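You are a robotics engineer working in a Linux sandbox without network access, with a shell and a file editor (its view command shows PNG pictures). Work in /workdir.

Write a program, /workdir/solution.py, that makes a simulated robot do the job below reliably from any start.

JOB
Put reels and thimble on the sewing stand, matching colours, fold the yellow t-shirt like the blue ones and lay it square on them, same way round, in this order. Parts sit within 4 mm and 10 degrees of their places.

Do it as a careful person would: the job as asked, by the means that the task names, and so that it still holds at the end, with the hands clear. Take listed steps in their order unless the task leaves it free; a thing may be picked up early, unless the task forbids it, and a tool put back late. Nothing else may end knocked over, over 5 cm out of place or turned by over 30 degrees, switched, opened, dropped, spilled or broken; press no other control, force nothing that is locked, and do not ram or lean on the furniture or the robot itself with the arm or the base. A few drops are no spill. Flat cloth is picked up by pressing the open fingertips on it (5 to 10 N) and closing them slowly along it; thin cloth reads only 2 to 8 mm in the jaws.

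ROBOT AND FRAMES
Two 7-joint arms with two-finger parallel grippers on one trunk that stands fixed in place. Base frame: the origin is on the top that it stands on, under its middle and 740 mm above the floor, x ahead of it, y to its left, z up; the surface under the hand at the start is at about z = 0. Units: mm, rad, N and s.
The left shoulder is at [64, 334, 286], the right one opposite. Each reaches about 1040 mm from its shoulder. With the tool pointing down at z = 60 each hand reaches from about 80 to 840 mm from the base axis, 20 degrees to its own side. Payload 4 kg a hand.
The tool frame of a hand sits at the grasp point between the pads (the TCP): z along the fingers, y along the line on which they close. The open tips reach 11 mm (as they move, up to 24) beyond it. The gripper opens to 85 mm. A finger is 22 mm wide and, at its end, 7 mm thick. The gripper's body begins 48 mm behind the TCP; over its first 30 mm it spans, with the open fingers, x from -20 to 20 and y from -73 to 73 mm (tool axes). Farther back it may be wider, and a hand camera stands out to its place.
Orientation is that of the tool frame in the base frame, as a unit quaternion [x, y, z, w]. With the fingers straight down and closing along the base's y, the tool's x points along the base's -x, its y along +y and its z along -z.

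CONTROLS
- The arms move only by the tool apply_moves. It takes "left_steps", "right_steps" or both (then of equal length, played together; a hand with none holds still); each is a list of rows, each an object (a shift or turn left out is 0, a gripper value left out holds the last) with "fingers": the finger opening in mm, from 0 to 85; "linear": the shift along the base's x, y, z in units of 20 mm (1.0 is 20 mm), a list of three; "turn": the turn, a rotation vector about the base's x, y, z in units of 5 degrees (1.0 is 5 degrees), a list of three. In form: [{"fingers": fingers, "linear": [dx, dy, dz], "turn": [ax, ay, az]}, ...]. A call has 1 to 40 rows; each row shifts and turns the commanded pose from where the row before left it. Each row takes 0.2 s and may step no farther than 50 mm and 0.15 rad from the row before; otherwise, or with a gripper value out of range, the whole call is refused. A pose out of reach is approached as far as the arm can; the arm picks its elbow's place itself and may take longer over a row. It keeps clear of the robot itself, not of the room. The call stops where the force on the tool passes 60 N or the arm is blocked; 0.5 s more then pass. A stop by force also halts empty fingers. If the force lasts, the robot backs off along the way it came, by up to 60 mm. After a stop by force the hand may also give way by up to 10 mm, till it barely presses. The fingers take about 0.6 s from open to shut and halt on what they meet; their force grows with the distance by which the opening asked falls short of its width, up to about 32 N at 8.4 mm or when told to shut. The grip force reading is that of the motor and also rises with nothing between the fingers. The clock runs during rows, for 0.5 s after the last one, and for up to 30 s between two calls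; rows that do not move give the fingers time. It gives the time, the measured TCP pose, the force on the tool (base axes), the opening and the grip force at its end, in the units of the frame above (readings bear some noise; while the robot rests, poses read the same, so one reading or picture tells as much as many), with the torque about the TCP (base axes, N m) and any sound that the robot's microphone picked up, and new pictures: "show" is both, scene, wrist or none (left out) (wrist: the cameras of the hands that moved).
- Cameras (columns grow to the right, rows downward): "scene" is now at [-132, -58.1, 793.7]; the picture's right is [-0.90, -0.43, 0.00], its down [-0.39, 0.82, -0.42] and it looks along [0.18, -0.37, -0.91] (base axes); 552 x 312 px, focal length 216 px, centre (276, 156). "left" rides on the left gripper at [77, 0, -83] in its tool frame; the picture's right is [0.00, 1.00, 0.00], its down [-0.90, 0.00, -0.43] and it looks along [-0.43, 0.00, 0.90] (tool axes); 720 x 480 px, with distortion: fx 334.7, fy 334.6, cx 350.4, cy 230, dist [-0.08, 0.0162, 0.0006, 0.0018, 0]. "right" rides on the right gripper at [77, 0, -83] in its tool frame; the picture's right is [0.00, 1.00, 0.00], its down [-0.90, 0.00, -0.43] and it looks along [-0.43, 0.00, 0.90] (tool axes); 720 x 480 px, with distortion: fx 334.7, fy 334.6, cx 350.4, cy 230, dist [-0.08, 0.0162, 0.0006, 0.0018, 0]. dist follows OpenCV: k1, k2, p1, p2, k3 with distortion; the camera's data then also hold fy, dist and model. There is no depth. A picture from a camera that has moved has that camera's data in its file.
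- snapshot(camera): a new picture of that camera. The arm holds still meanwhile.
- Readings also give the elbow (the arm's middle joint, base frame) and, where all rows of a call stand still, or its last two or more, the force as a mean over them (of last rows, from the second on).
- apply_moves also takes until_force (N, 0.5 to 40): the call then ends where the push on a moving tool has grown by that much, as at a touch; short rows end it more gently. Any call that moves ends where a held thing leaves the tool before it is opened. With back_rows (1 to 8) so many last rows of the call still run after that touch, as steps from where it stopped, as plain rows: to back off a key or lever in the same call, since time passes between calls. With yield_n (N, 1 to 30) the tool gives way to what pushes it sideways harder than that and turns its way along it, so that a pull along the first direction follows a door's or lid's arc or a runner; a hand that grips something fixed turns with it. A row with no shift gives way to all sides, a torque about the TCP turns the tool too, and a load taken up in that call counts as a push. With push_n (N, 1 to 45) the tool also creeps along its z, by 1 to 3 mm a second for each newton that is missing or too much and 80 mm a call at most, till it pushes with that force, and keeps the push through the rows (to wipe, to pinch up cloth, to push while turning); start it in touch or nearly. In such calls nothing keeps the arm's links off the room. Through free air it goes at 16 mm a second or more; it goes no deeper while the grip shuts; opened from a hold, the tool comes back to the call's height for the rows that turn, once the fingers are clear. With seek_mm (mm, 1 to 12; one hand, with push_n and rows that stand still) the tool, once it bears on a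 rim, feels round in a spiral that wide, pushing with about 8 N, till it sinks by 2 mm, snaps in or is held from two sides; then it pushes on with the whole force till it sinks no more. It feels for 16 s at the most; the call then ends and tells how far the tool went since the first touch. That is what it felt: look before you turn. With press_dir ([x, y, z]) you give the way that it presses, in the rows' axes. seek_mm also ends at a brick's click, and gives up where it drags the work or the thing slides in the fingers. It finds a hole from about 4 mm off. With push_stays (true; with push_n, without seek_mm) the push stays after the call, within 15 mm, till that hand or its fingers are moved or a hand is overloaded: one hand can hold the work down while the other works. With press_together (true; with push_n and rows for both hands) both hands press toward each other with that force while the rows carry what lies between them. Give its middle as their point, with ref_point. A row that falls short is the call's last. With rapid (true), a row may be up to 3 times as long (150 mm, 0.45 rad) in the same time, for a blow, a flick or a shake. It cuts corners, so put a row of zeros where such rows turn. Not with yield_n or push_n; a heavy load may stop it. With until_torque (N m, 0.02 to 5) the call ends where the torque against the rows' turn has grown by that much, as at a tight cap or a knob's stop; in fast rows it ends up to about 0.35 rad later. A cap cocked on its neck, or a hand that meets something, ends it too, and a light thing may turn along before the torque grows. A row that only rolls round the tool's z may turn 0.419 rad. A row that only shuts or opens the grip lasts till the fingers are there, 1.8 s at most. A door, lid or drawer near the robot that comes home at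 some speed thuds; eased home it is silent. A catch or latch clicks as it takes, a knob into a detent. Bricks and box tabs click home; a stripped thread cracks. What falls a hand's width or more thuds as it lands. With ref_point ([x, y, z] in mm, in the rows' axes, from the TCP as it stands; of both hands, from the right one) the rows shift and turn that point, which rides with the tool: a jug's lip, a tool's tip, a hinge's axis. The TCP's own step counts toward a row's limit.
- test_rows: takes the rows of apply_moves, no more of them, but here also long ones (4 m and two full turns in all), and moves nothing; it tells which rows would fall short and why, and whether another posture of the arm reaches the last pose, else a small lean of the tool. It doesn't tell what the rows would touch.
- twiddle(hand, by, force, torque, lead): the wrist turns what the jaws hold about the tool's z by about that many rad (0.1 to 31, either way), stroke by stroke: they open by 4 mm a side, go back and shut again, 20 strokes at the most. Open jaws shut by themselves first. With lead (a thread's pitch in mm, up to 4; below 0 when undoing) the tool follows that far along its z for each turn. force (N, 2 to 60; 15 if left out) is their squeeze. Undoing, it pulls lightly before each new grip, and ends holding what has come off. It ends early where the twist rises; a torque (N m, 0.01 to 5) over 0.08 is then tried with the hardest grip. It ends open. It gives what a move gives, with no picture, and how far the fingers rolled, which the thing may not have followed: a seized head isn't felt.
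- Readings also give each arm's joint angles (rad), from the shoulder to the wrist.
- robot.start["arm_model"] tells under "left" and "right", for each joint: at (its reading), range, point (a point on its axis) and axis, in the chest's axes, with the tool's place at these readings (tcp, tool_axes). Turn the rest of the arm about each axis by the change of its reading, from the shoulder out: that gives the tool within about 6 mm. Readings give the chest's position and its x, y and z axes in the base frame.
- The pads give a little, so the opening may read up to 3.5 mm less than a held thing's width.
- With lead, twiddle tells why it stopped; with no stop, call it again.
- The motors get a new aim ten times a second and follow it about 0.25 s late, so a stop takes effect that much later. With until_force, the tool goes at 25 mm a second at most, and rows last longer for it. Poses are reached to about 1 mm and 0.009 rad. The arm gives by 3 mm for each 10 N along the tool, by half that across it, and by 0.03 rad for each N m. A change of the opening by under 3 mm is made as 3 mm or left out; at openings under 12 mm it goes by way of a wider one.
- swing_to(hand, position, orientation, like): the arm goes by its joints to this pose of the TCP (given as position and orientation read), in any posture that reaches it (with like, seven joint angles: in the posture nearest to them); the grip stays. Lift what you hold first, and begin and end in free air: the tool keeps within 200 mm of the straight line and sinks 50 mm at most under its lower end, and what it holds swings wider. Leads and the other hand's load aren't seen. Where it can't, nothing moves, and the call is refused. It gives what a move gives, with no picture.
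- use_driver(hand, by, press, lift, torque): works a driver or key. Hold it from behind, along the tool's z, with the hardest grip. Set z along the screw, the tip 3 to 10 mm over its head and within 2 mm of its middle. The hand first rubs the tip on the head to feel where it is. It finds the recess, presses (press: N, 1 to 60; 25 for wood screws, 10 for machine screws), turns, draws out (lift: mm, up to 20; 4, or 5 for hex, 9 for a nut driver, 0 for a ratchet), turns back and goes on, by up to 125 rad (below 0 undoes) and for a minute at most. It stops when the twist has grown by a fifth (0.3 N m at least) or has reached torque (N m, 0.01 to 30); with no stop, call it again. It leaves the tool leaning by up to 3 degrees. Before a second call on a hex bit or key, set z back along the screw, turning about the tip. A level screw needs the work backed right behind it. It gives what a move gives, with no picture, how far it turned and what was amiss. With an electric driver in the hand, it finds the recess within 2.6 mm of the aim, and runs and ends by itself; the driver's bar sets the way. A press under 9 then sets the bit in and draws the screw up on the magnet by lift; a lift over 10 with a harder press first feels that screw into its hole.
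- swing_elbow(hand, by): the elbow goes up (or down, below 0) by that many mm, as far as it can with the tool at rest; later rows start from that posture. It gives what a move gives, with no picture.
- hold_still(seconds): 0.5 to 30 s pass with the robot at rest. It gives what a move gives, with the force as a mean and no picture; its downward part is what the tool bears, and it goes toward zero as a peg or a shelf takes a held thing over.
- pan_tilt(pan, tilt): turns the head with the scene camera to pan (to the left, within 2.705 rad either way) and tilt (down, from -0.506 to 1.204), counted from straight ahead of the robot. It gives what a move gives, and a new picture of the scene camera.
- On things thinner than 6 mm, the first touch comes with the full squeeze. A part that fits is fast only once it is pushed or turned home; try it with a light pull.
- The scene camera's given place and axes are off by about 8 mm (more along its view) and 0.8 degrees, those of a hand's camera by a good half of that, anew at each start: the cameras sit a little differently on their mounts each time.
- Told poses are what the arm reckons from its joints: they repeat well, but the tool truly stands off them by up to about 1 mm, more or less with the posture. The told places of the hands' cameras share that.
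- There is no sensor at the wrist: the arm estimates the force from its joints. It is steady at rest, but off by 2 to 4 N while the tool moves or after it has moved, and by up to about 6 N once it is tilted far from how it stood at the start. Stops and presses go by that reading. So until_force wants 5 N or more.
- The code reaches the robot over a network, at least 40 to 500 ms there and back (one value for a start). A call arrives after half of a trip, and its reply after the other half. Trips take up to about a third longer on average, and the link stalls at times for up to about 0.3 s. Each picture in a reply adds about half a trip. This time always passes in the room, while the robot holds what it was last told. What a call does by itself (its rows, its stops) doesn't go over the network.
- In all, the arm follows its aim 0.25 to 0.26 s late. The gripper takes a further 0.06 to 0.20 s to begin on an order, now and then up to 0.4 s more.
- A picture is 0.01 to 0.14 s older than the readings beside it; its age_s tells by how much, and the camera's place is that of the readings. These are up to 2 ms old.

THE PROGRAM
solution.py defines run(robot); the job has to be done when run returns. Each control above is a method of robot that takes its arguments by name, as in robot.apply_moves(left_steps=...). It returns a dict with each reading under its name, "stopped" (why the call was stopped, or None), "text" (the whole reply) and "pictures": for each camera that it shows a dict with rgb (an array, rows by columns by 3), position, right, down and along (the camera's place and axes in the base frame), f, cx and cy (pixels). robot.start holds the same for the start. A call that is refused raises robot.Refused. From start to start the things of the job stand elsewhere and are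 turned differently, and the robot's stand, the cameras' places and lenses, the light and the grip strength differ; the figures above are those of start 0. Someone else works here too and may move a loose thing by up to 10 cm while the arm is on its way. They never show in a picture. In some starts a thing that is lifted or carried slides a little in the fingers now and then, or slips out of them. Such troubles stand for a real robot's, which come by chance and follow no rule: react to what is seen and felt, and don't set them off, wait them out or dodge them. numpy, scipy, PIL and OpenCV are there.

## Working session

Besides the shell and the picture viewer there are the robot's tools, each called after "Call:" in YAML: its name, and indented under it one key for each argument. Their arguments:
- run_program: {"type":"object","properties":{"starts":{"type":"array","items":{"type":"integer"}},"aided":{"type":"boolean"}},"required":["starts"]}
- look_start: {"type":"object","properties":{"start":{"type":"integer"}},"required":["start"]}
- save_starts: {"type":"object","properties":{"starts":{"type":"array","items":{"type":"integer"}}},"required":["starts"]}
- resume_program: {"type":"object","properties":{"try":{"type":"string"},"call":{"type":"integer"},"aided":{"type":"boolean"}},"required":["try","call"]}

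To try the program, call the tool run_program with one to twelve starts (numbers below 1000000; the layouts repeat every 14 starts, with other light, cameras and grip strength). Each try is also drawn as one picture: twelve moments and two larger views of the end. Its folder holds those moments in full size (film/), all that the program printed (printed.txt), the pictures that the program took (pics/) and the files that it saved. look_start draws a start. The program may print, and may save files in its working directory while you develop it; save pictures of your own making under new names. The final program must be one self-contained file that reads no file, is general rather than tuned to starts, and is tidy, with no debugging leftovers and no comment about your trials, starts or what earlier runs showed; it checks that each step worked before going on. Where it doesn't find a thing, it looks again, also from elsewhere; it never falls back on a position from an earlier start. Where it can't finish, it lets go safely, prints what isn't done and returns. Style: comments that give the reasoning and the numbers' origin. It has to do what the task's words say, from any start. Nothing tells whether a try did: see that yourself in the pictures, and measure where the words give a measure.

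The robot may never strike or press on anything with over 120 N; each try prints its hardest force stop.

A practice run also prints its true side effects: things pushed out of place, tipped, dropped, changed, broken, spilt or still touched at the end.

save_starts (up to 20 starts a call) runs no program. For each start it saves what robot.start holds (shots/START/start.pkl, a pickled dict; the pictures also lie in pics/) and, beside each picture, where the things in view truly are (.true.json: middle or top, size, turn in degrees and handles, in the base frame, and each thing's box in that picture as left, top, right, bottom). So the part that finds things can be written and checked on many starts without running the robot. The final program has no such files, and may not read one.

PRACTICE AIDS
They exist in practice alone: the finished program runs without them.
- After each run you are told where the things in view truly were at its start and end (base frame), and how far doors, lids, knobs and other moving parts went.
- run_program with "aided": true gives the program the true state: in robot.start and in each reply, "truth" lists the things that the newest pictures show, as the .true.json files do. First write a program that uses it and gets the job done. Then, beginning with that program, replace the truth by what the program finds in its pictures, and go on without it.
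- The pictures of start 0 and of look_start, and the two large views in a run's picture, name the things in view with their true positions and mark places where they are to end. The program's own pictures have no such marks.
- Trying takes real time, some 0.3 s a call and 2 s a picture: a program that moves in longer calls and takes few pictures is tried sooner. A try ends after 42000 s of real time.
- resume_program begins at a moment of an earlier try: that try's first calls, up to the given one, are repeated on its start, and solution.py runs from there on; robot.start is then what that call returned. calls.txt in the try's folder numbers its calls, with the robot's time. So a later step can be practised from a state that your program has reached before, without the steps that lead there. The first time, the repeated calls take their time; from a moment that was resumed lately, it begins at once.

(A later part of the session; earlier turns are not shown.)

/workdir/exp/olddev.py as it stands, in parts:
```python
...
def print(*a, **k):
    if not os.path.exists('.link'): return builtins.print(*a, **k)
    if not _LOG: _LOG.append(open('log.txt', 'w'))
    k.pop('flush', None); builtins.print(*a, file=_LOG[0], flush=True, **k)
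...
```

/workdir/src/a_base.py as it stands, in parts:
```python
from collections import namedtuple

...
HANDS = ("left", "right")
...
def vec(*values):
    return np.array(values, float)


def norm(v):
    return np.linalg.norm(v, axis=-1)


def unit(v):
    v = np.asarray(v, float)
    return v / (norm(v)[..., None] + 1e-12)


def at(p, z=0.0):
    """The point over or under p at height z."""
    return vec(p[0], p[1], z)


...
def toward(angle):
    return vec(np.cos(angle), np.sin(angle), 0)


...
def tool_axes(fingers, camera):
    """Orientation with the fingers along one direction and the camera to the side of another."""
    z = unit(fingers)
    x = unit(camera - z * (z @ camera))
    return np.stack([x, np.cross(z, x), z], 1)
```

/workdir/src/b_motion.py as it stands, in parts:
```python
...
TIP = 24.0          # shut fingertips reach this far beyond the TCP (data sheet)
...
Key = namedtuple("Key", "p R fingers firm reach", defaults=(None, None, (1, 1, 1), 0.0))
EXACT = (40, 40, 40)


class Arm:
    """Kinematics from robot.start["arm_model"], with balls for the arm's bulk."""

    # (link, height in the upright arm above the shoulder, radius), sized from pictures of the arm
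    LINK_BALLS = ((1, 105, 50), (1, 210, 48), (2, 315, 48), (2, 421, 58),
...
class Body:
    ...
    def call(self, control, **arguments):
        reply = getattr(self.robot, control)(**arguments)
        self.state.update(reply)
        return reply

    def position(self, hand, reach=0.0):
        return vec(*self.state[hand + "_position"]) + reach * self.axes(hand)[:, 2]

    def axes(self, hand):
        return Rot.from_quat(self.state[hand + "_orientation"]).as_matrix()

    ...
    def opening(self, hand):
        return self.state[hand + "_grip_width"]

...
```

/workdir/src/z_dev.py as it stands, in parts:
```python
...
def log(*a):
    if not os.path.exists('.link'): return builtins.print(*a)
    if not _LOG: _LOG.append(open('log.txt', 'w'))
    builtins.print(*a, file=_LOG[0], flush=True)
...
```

View /workdir/pics/m.png

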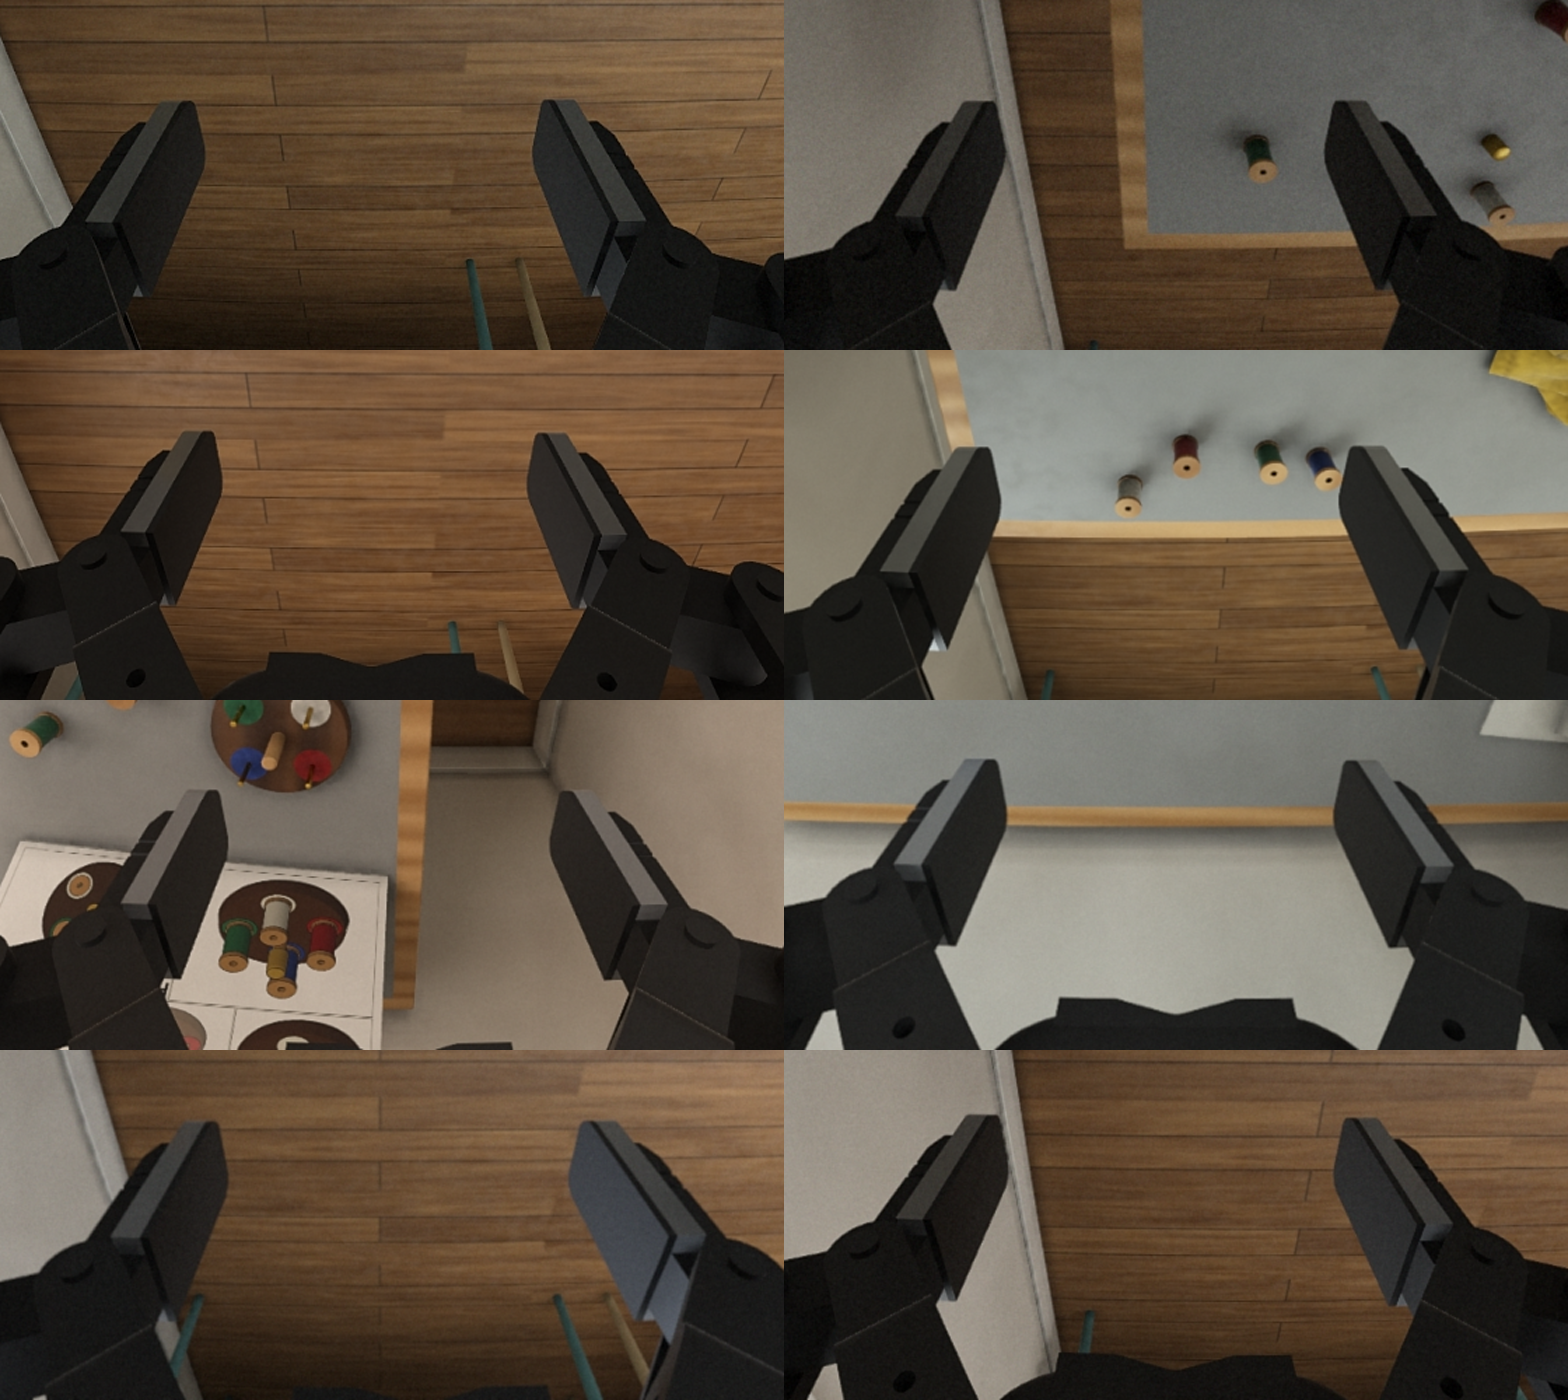

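```bash
cd /workdir && cat shots/3/pics/000_left.json; echo; cat shots/7/pics/000_right.json; echo; cat > src/c_camera.py <<'E'


# ---------------------------------------------------------------- cameras

def sample(image, uv):
    """Bilinear samples of a picture at an array of (column, row) pairs."""
    grid = np.float32(uv).reshape(len(uv), -1, 2)
    values = cv2.remap(image, grid, None, cv2.INTER_LINEAR, borderMode=cv2.BORDER_REPLICATE)
    return values.reshape(uv.shape[:-1] + image.shape[2:])


def outline(corners, spacing, closed=True):
    """Evenly spread points along a polygon, and the direction of the edge at each."""
    corners = np.asarray(corners, float)
    points, directions = [], []
    for a, b in zip(corners, np.roll(corners, -1, 0) if closed else corners[1:]):
        count = max(int(round(norm(b - a) / spacing)), 1)
        points += [a + (b - a) * (k + 0.5) / count for k in range(count)]
        directions += [unit(b - a)] * count
    return np.array(points), np.array(directions)


class View:
    """A picture with its camera's pose and lens."""

    def __init__(self, picture):
        self.rgb = np.float32(picture["rgb"])
        self.eye = vec(*picture["position"])
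        self.R = Rot.from_matrix(np.array([picture[k] for k in ("right", "down", "along")]).T).as_matrix()
        self.focal = vec(picture["f"], picture.get("fy", picture["f"]))
        self.centre = vec(picture["cx"], picture["cy"])
        self.dist = vec(*picture.get("dist", [0] * 5))
        self.clear = np.full(self.rgb.shape[:2], 255, np.uint8)

    def corrected(self, fix):
        """The same picture from a camera that is shifted by fix[:3] and turned by fix[3:] in its own axes."""
        view = copy(self)
        view.eye = self.eye + self.R @ fix[:3]
        view.R = self.R @ Rot.from_rotvec(fix[3:]).as_matrix()
        return view

    def _bend(self, xy):
        k1, k2, p1, p2, k3 = self.dist
        x, y = xy[..., 0], xy[..., 1]
        r = np.minimum(x * x + y * y, 4)  # the polynomial only holds inside the picture
        radial = r * (k1 + r * (k2 + r * k3))
        return np.stack([x * radial + 2 * p1 * x * y + p2 * (r + 2 * x * x),
                         y * radial + 2 * p2 * x * y + p1 * (r + 2 * y * y)], -1)

    def project(self, points):
        local = (points - self.eye) @ self.R
        xy = np.clip(local[..., :2] / np.maximum(local[..., 2:], 1e-3), -8, 8)
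        return (xy + self._bend(xy)) * self.focal + self.centre

    def rays(self, uv):
        xy = bent = (np.asarray(uv, float) - self.centre) / self.focal
        for _ in range(6):
            xy = bent - self._bend(xy)
        return unit(np.concatenate([xy, np.ones_like(xy[..., :1])], -1) @ self.R.T)

    def ground(self, uv, z=0.0):
        """The points at height z that these pixels show."""
        rays = self.rays(uv)
        return self.eye + rays * (z - self.eye[2]) / np.minimum(rays[..., 2:], -0.05)

    def shows(self, uv):
        inside = ((uv > 2) & (uv < vec(*self.clear.shape[::-1]) - 3)).all(-1)
        return inside & (sample(self.clear, uv) > 250)

    def hide(self, centres, radii):
        """Marks what a chain of balls covers."""
        depth = (centres - self.eye) @ self.R[:, 2]
        ring = np.array([toward(a) for a in np.arange(0, 6.2, 0.5)])
        for k in range(len(centres) - 1):
            if depth[k:k + 2].min() > 40:
                rims = [c + r * ring @ tool_axes(c - self.eye, self.R[:, 0]).T
                        for c, r in zip(centres[k:k + 2], radii[k:k + 2])]
                cv2.fillConvexPoly(self.clear, cv2.convexHull(np.int32(self.project(np.vstack(rims)))), 0)


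# A hand camera is off by about 4.5 mm and 0.45 degrees (data sheet).
MOUNT_ERROR = vec(4.5, 4.5, 6, 0.008, 0.008, 0.008)
# The outline that one wide-open pad shows to the camera, in the tool frame: the
# pad is 22 mm wide, 7 mm thick and 37 mm long, 42.5 mm off the axis, and it ends
# 11 mm beyond the TCP.  Its rounded corners are left out.
PAD_EDGES = (((11, 49.8, 2), (11, 49.8, 8)), ((10.3, 49, 10.3), (10.3, 44, 10.3)),
             ((7, 42.5, 11), (-6, 42.5, 11)), ((-11, 42.5, 5), (-11, 42.5, -24)))


def mount_fix(view, tcp, R):
    """How the hand camera truly sits, from where it shows the wide-open pads."""
    light = cv2.GaussianBlur(np.log(view.rgb.mean(2) + 8), (0, 0), 1.0)
    share = np.linspace(0, 1, 10)[:, None]
    edges = np.array([vec(*a) + share * (vec(*b) - a) for a, b in PAD_EDGES])
    pads = [tcp + (edges * (1, side, 1)) @ R.T for side in (1, -1)]
    fix = np.zeros(6)
    for span, step in ((42, 1.0), (4, 0.25), (1.5, 0.125)):
        shifts = np.mgrid[-span:span + step:step, -span:span + step:step].reshape(2, -1).T[:, None]
        found = []
        for side, pad in zip((1, -1), pads):
            uv = view.corrected(fix).project(pad)
            outward = (side * unit(np.gradient(uv, axis=1))[..., ::-1] * (-1, 1)).reshape(-1, 2)
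            spots = uv.reshape(-1, 2) + shifts
            contrast = sample(light, spots + 1.2 * outward) - sample(light, spots - 1.2 * outward)
            best = (contrast / np.sqrt(np.abs(contrast) + 0.05)).sum(1).argmax()
            found.append(spots[best].mean(0))

        def misfit(x):
            shown = [view.corrected(x * MOUNT_ERROR).project(pad).mean((0, 1)) for pad in pads]
            return np.append((np.array(shown) - found) / 0.4, x)

        fix = least_squares(misfit, fix / MOUNT_ERROR).x * MOUNT_ERROR
    return fix
E
sed -i 's/^from collections import namedtuple$/from collections import namedtuple\nfrom copy import copy/' src/a_base.py
cat > tools/lib.py <<'E'
import glob, sys
for _f in sorted(glob.glob('/workdir/src/[a-z]_*.py')): exec(compile(open(_f).read(), _f, 'exec'))
def load(f):
    """picture saved by Spy -> View, json"""
    f = f.rsplit('.', 1)[0]; j = json.load(open(f + '.json')); pic = dict(j['cam'], rgb=cv2.imread(f + '.png')[..., ::-1].copy())
    return View(pic), j
def tool(st, h): return vec(*st[h + '_position']), Rot.from_quat(st[h + '_orientation']).as_matrix()
def grid(T, cols, out='/workdir/pics/m.png'):
    H = max(t.shape[0] for t in T); W = max(t.shape[1] for t in T)
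    T = [np.pad(np.uint8(np.clip(t, 0, 255)), ((0, H - t.shape[0] + 2), (0, W - t.shape[1] + 2), (0, 0))) for t in T]
    while len(T) % cols: T.append(T[0] * 0)
    cv2.imwrite(out, np.vstack([np.hstack(T[i:i + cols]) for i in range(0, len(T), cols)])[..., ::-1])
def text(im, s, p=(3, 13), c=(255, 255, 255)):
    p = tuple(int(a) for a in p); cv2.putText(im, s, p, 0, 0.42, (0, 0, 0), 3); cv2.putText(im, s, p, 0, 0.42, c, 1); return im
E
cat > /tmp/t.py <<'E'
exec(open('/workdir/tools/lib.py').read())
T=[]
for s in range(14):
    st=pickle.load(open(f'/workdir/shots/{s}/start.pkl','rb'))
    for h in HANDS:
        v=View(st['pictures'][h]); tcp,R=tool(st,h); t=time.time(); fix=mount_fix(v,tcp,R)
        if s<7: print(s,h,(v.eye-tcp)@R,v.focal,fix[:3],np.degrees(fix[3:]),round(time.time()-t,2))
        w=v.corrected(fix); im=cv2.resize(np.clip(v.rgb*1.5,0,255),None,fx=3,fy=3,interpolation=cv2.INTER_CUBIC); parts=[]
        for side in (-1,1):
            for a,b in PAD_EDGES:
                for k in np.linspace(0,1,5):
                    uv=w.project(tcp+R@((vec(*a)*(1-k)+k*vec(*b))*(1,side,1))); cv2.circle(im,np.int32(np.round(uv*3+1)),1,(255,0,0),-1)
            c=np.int32(w.project(tcp+R@vec(0,side*44,5))*3); parts.append(im[c[1]-110:c[1]+130,c[0]-90:c[0]+90])
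        T.append(np.hstack(parts))
grid(T[:20],4)
E
python3 /tmp/t.py
```

```text
{"position": [378.7, -58.2, 455.3], "right": [0.0006, 1.0, 0.0001], "down": [0.9027, -0.0005, 0.4304], "along": [0.4304, -0.0002, -0.9027], "f": 334.7, "cx": 350.4, "cy": 230.0, "fy": 334.6, "dist": [-0.08, 0.0162, 0.0006, 0.0018, 0], "model": "radial", "age_s": 0.023}
{"position": [296.3, 43.4, 411.6], "right": [0.0009, 1.0, 0.0035], "down": [0.9042, -0.0022, 0.4271], "along": [0.4271, 0.0029, -0.9042], "f": 334.7, "cx": 350.4, "cy": 230.0, "fy": 334.6, "dist": [-0.08, 0.0162, 0.0006, 0.0018, 0], "model": "radial", "age_s": 0.046}
0 left [ 77.5  -0.4 -83.1] [334.7 334.6] [ 3.1 -3.5  1.6] [0.1 0.1 0.2] 0.05
0 right [ 77.   -0.1 -82.4] [334.7 334.6] [-0.2 -4.4 -2.1] [0.1 0.  0.2] 0.05
1 left [ 77.6  -0.  -83.5] [334.7 334.6] [ 4.   0.4 -2.5] [-0.   0.  -0.3] 0.04
1 right [ 77.3   0.  -82.9] [334.7 334.6] [-3.2  1.3 -4.4] [-0.  -0.1 -0.1] 0.04
2 left [ 77.4  -0.1 -83.1] [334.7 334.6] [ 3.8 -0.6  4.3] [ 0.  -0.  -0.5] 0.03
2 right [ 77.5  -0.3 -82.6] [334.7 334.6] [-1.5  1.4 -2. ] [-0.   0.   0.3] 0.04
3 left [ 77.3  -0.3 -83.5] [334.7 334.6] [ 1.6 -1.1 -7.3] [ 0.  -0.  -0.3] 0.03
3 right [ 77.    0.2 -82.7] [334.7 334.6] [-1.6 -2.2  5. ] [0.1 0.  0.2] 0.04
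4 left [ 77.1  -0.2 -83.5] [334.7 334.6] [ 0.5 -0.4  3.2] [ 0.  -0.1 -0.4] 0.04
4 right [ 77.3  -0.1 -82.4] [334.7 334.6] [-2.3  7.4 -9. ] [-0.2 -0.9 -4.5] 0.04
5 left [ 77.5  -0.5 -83.1] [334.7 334.6] [ 2.  -2.9 -8.4] [ 0.   0.  -0.1] 0.03
5 right [ 77.2  -0.3 -82.6] [334.7 334.6] [1.1 5.3 5.3] [-0.1  0.1  0.4] 0.03
6 left [ 77.2  -0.1 -83.4] [334.7 334.6] [ 1.2 -3.6  2.7] [0.1 0.1 0.2] 0.04
6 right [ 77.1  -0.1 -82.7] [334.7 334.6] [ 1.5 -1.3  5.2] [0.  0.2 0.7] 0.03
```

View /workdir/pics/m.png

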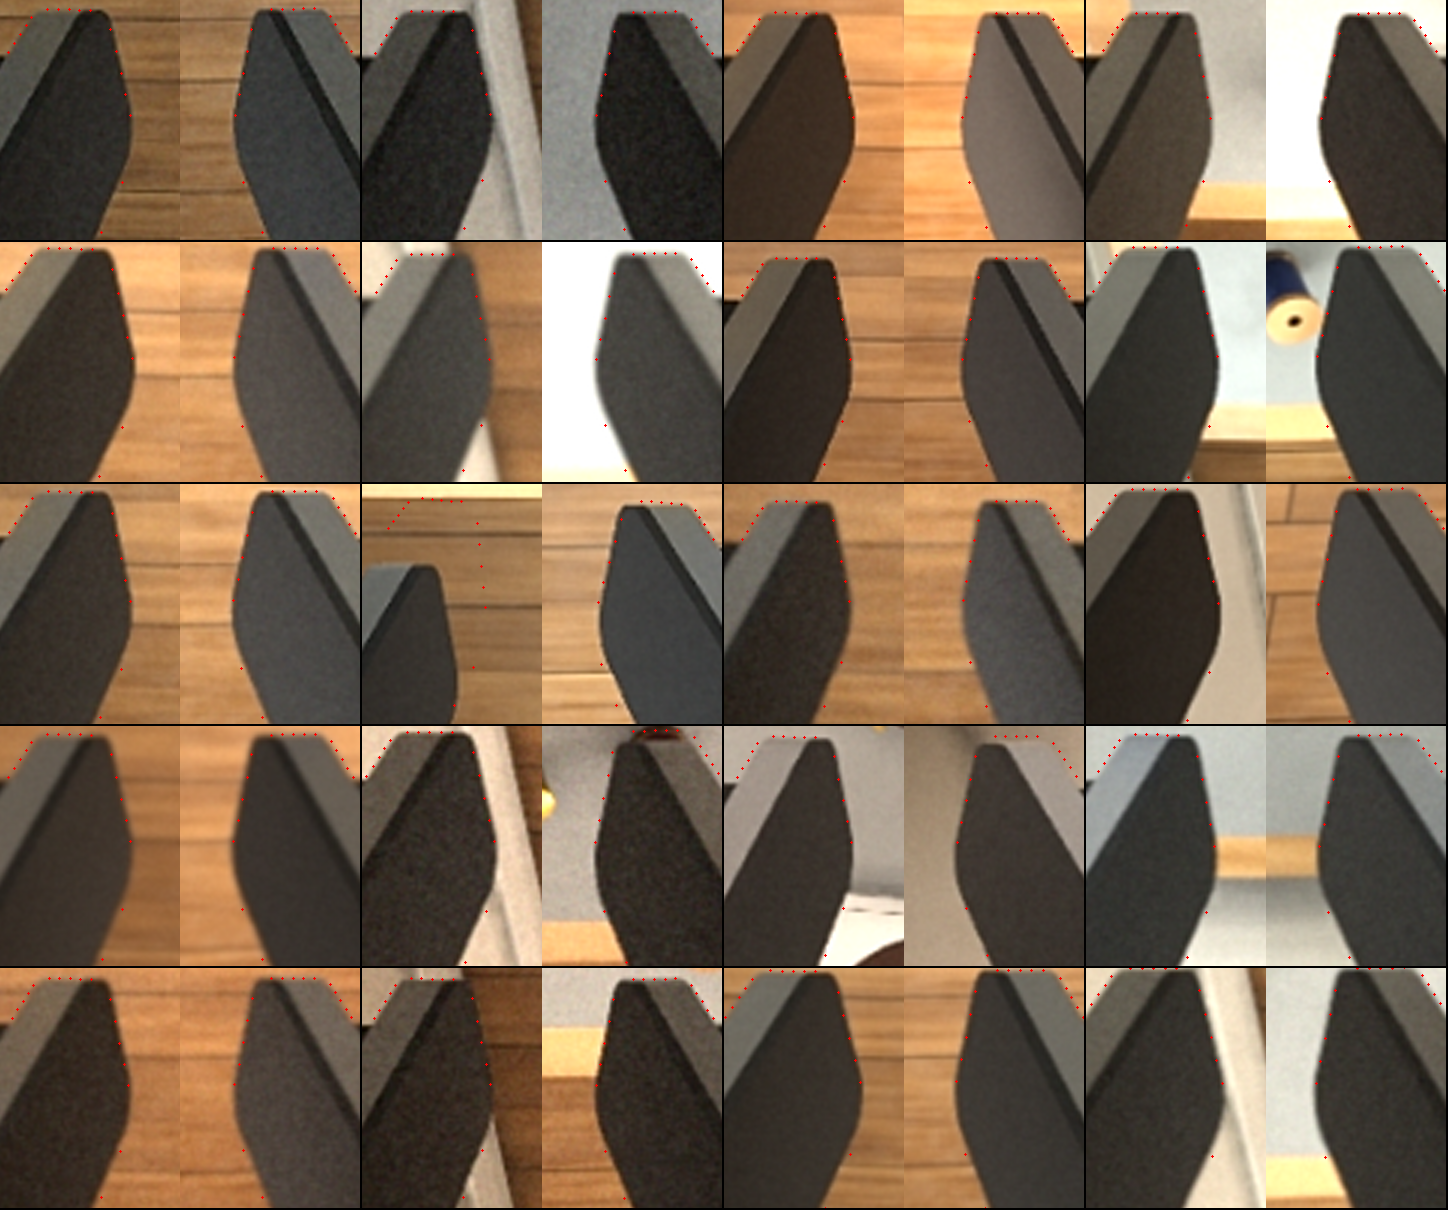

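```bash
cd /workdir && python3 - <<'E'
s=open('src/c_camera.py').read()
s=s.replace("(((11, 49.8, 2), (11, 49.8, 8))","(((11, 49.3, 2), (11, 49.3, 8))").replace("((-11, 42.5, 5), (-11, 42.5, -24))","((-10.3, 42.7, 5), (-10.3, 42.7, -24))")
s=s.replace('''def mount_fix(view, tcp, R):
    """How the hand camera truly sits, from where it shows the wide-open pads."""
    light = cv2.GaussianBlur(np.log(view.rgb.mean(2) + 8), (0, 0), 1.0)
''','''def mount_fix(view, light, tcp, R):
    """How a hand camera truly sits, from where the dark pads are in `light`, its mean log picture."""
''')
s=s.replace('''        self.clear = np.full(self.rgb.shape[:2], 255, np.uint8)
''','''        self.clear = np.full(self.rgb.shape[:2], 255, np.uint8)
        # Colours are kept as log(R/G), log(G/B) and log brightness, each taken
        # against the picture's grey parts: that removes colour cast and exposure.
        logs = np.log(cv2.GaussianBlur(self.rgb, (0, 0), 0.8) + 4)
        self.colour = np.dstack([logs[..., 0] - logs[..., 1], logs[..., 1] - logs[..., 2], logs.max(2)])
        some = self.colour[::4, ::4].reshape(-1, 3)
        grey = some[(np.abs(some[:, :2]).max(1) < 0.25) & (some[:, 2] > np.percentile(some[:, 2], 30))]
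        self.colour -= np.median(grey, 0) if len(grey) > 200 else np.float32([0, 0, 4.9])
''')
s+='''

class Eyes:
    """Takes pictures, corrects the hand cameras' poses and masks the robot itself."""

    def __init__(self, body):
        self.body = body
        self.lights = {h: [] for h in HANDS}
        self.fix = {h: np.zeros(6) for h in HANDS}
        for hand in HANDS:
            self.view(hand, body.state["pictures"][hand])

    def look(self, camera):
        return self.view(camera, self.body.call("snapshot", camera=camera)["pictures"][camera])

    def view(self, camera, picture):
        body, view = self.body, View(picture)
        if camera in HANDS:
            tcp, R, half = body.position(camera), body.axes(camera), body.opening(camera) / 2
            if half > 42 and len(self.lights[camera]) < 6:
                # In the mean of several pictures the background blurs and the pads stay sharp.
                self.lights[camera].append(view.colour[..., 2])
                self.fix[camera] = mount_fix(view, np.mean(self.lights[camera], 0), tcp, R)
            view = view.corrected(self.fix[camera])
            for side in (1, -1):
                finger = np.array([(0, half + 4, finger_reach(2 * half) - 6), (0, half + 7, -22),
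                                   (0, half + 10, -40), (0, 50, -70), (0, 0, -75)])
                view.hide(tcp + (finger * (1, side, 1)) @ R.T, (13, 15, 20, 30, 36))
                view.clear[430:] = 0
        for hand, arm in body.arm.items():
            balls = body.balls(hand)
            chain = [0, 3, 6] if hand == camera else [0, 3, 6, 8, 12, 15, 13, 14, 16, 17]
            view.hide(np.vstack([at(arm.shoulder, 30), arm.shoulder, balls[chain]]),
                      np.append((50, 55), arm.radius[chain] + 12))
        return view


def yellow(colour):
    """Mustard cloth has far less blue than wood has, and less red."""
    red, green = colour[..., 0], colour[..., 1]
    return (green - red > 0.42) & (red > -0.05) & (red < 0.42)


def blue(colour):
    return (colour[..., 0] < -0.15) & (colour[..., 1] < -0.25)


class Plan:
    """A view from straight above, put together from pictures, of what lies at one height."""

    def __init__(self, views, middle, half, cell=2.0, z=4.0):
        self.cell, self.z = cell, z
        self.corner = middle[:2] - half
        counts = np.int_(2 * np.broadcast_to(half, 2) / cell)
        self.points = self.world(np.mgrid[:counts[0], :counts[1]].T)
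        self.colour = np.zeros(self.points.shape, np.float32)
        best = np.zeros(self.points.shape[:2])
        for view in views:
            uv = view.project(self.points)
            sharpness = view.shows(uv) * view.focal[0] * (view.eye[2] - z) ** 2 / norm(self.points - view.eye) ** 3
            self.colour[sharpness > best] = sample(view.colour, uv)[sharpness > best]
            best = np.maximum(best, sharpness)
        self.seen = best > 0

    def world(self, cells):
        xy = self.corner + self.cell * np.asarray(cells, float)
        return np.concatenate([xy, np.full_like(xy[..., :1], self.z)], -1)

    def cells(self, points):
        return (points[..., :2] - self.corner) / self.cell

    def patch(self, mask):
        """The largest connected part of a mask, without holes."""
        labels, count = ndimage.label(ndimage.binary_opening(mask))
        if not count:
            return labels > 0
        return ndimage.binary_fill_holes(labels == np.bincount(labels[labels > 0]).argmax())

    def contour(self, mask):
        found = cv2.findContours(np.uint8(mask), cv2.RETR_EXTERNAL, cv2.CHAIN_APPROX_NONE)[0]
        return self.world(max(found, key=len)[:, 0])
'''
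open('src/c_camera.py','w').write(s)
s=open('src/b_motion.py').read()
s=s.replace('''EXACT = (40, 40, 40)
''','''EXACT = (40, 40, 40)


def finger_reach(opening):
    """How far the tips stand beyond the TCP: they swing on an arc, from 24 mm shut to 11 mm open."""
    return TIP - 13.0 * (opening / 85.0) ** 2.5
''')
open('src/b_motion.py','w').write(s)
E
cat > /tmp/t.py <<'E'
exec(open('/workdir/tools/lib.py').read())
T=[]; H=np.zeros((300,400))
fs=sorted(glob.glob('/workdir/runs/008*/v016_right_flat.png'))+sorted(glob.glob('/workdir/runs/009*/v006_scene*.png'))[:6]
for f in fs:
    v,j=load(f); m=yellow(v.colour); im=v.rgb.copy(); e=m^ndimage.binary_erosion(m); im[e]=(255,0,255); m=blue(v.colour); im[m^ndimage.binary_erosion(m)]=(0,255,255)
    T.append(cv2.resize(im,(540,int(540*im.shape[0]/im.shape[1])),interpolation=cv2.INTER_AREA))
    H+=np.histogram2d(v.colour[...,0].ravel(),v.colour[...,1].ravel(),(300,400),((-1,1),(-1,2)))[0]
im=np.dstack([np.log(H+1)*25]*3).astype(np.uint8)
for g in (-.5,0,.5,1,1.5): cv2.line(im,(int((g+1)*133),0),(int((g+1)*133),299),(0,90,0))
for g in (-.5,0,.5): cv2.line(im,(0,int((g+1)*150)),(399,int((g+1)*150)),(0,90,0))
grid(T+[im],3)
E
python3 /tmp/t.py
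```

```text
(no output)
```

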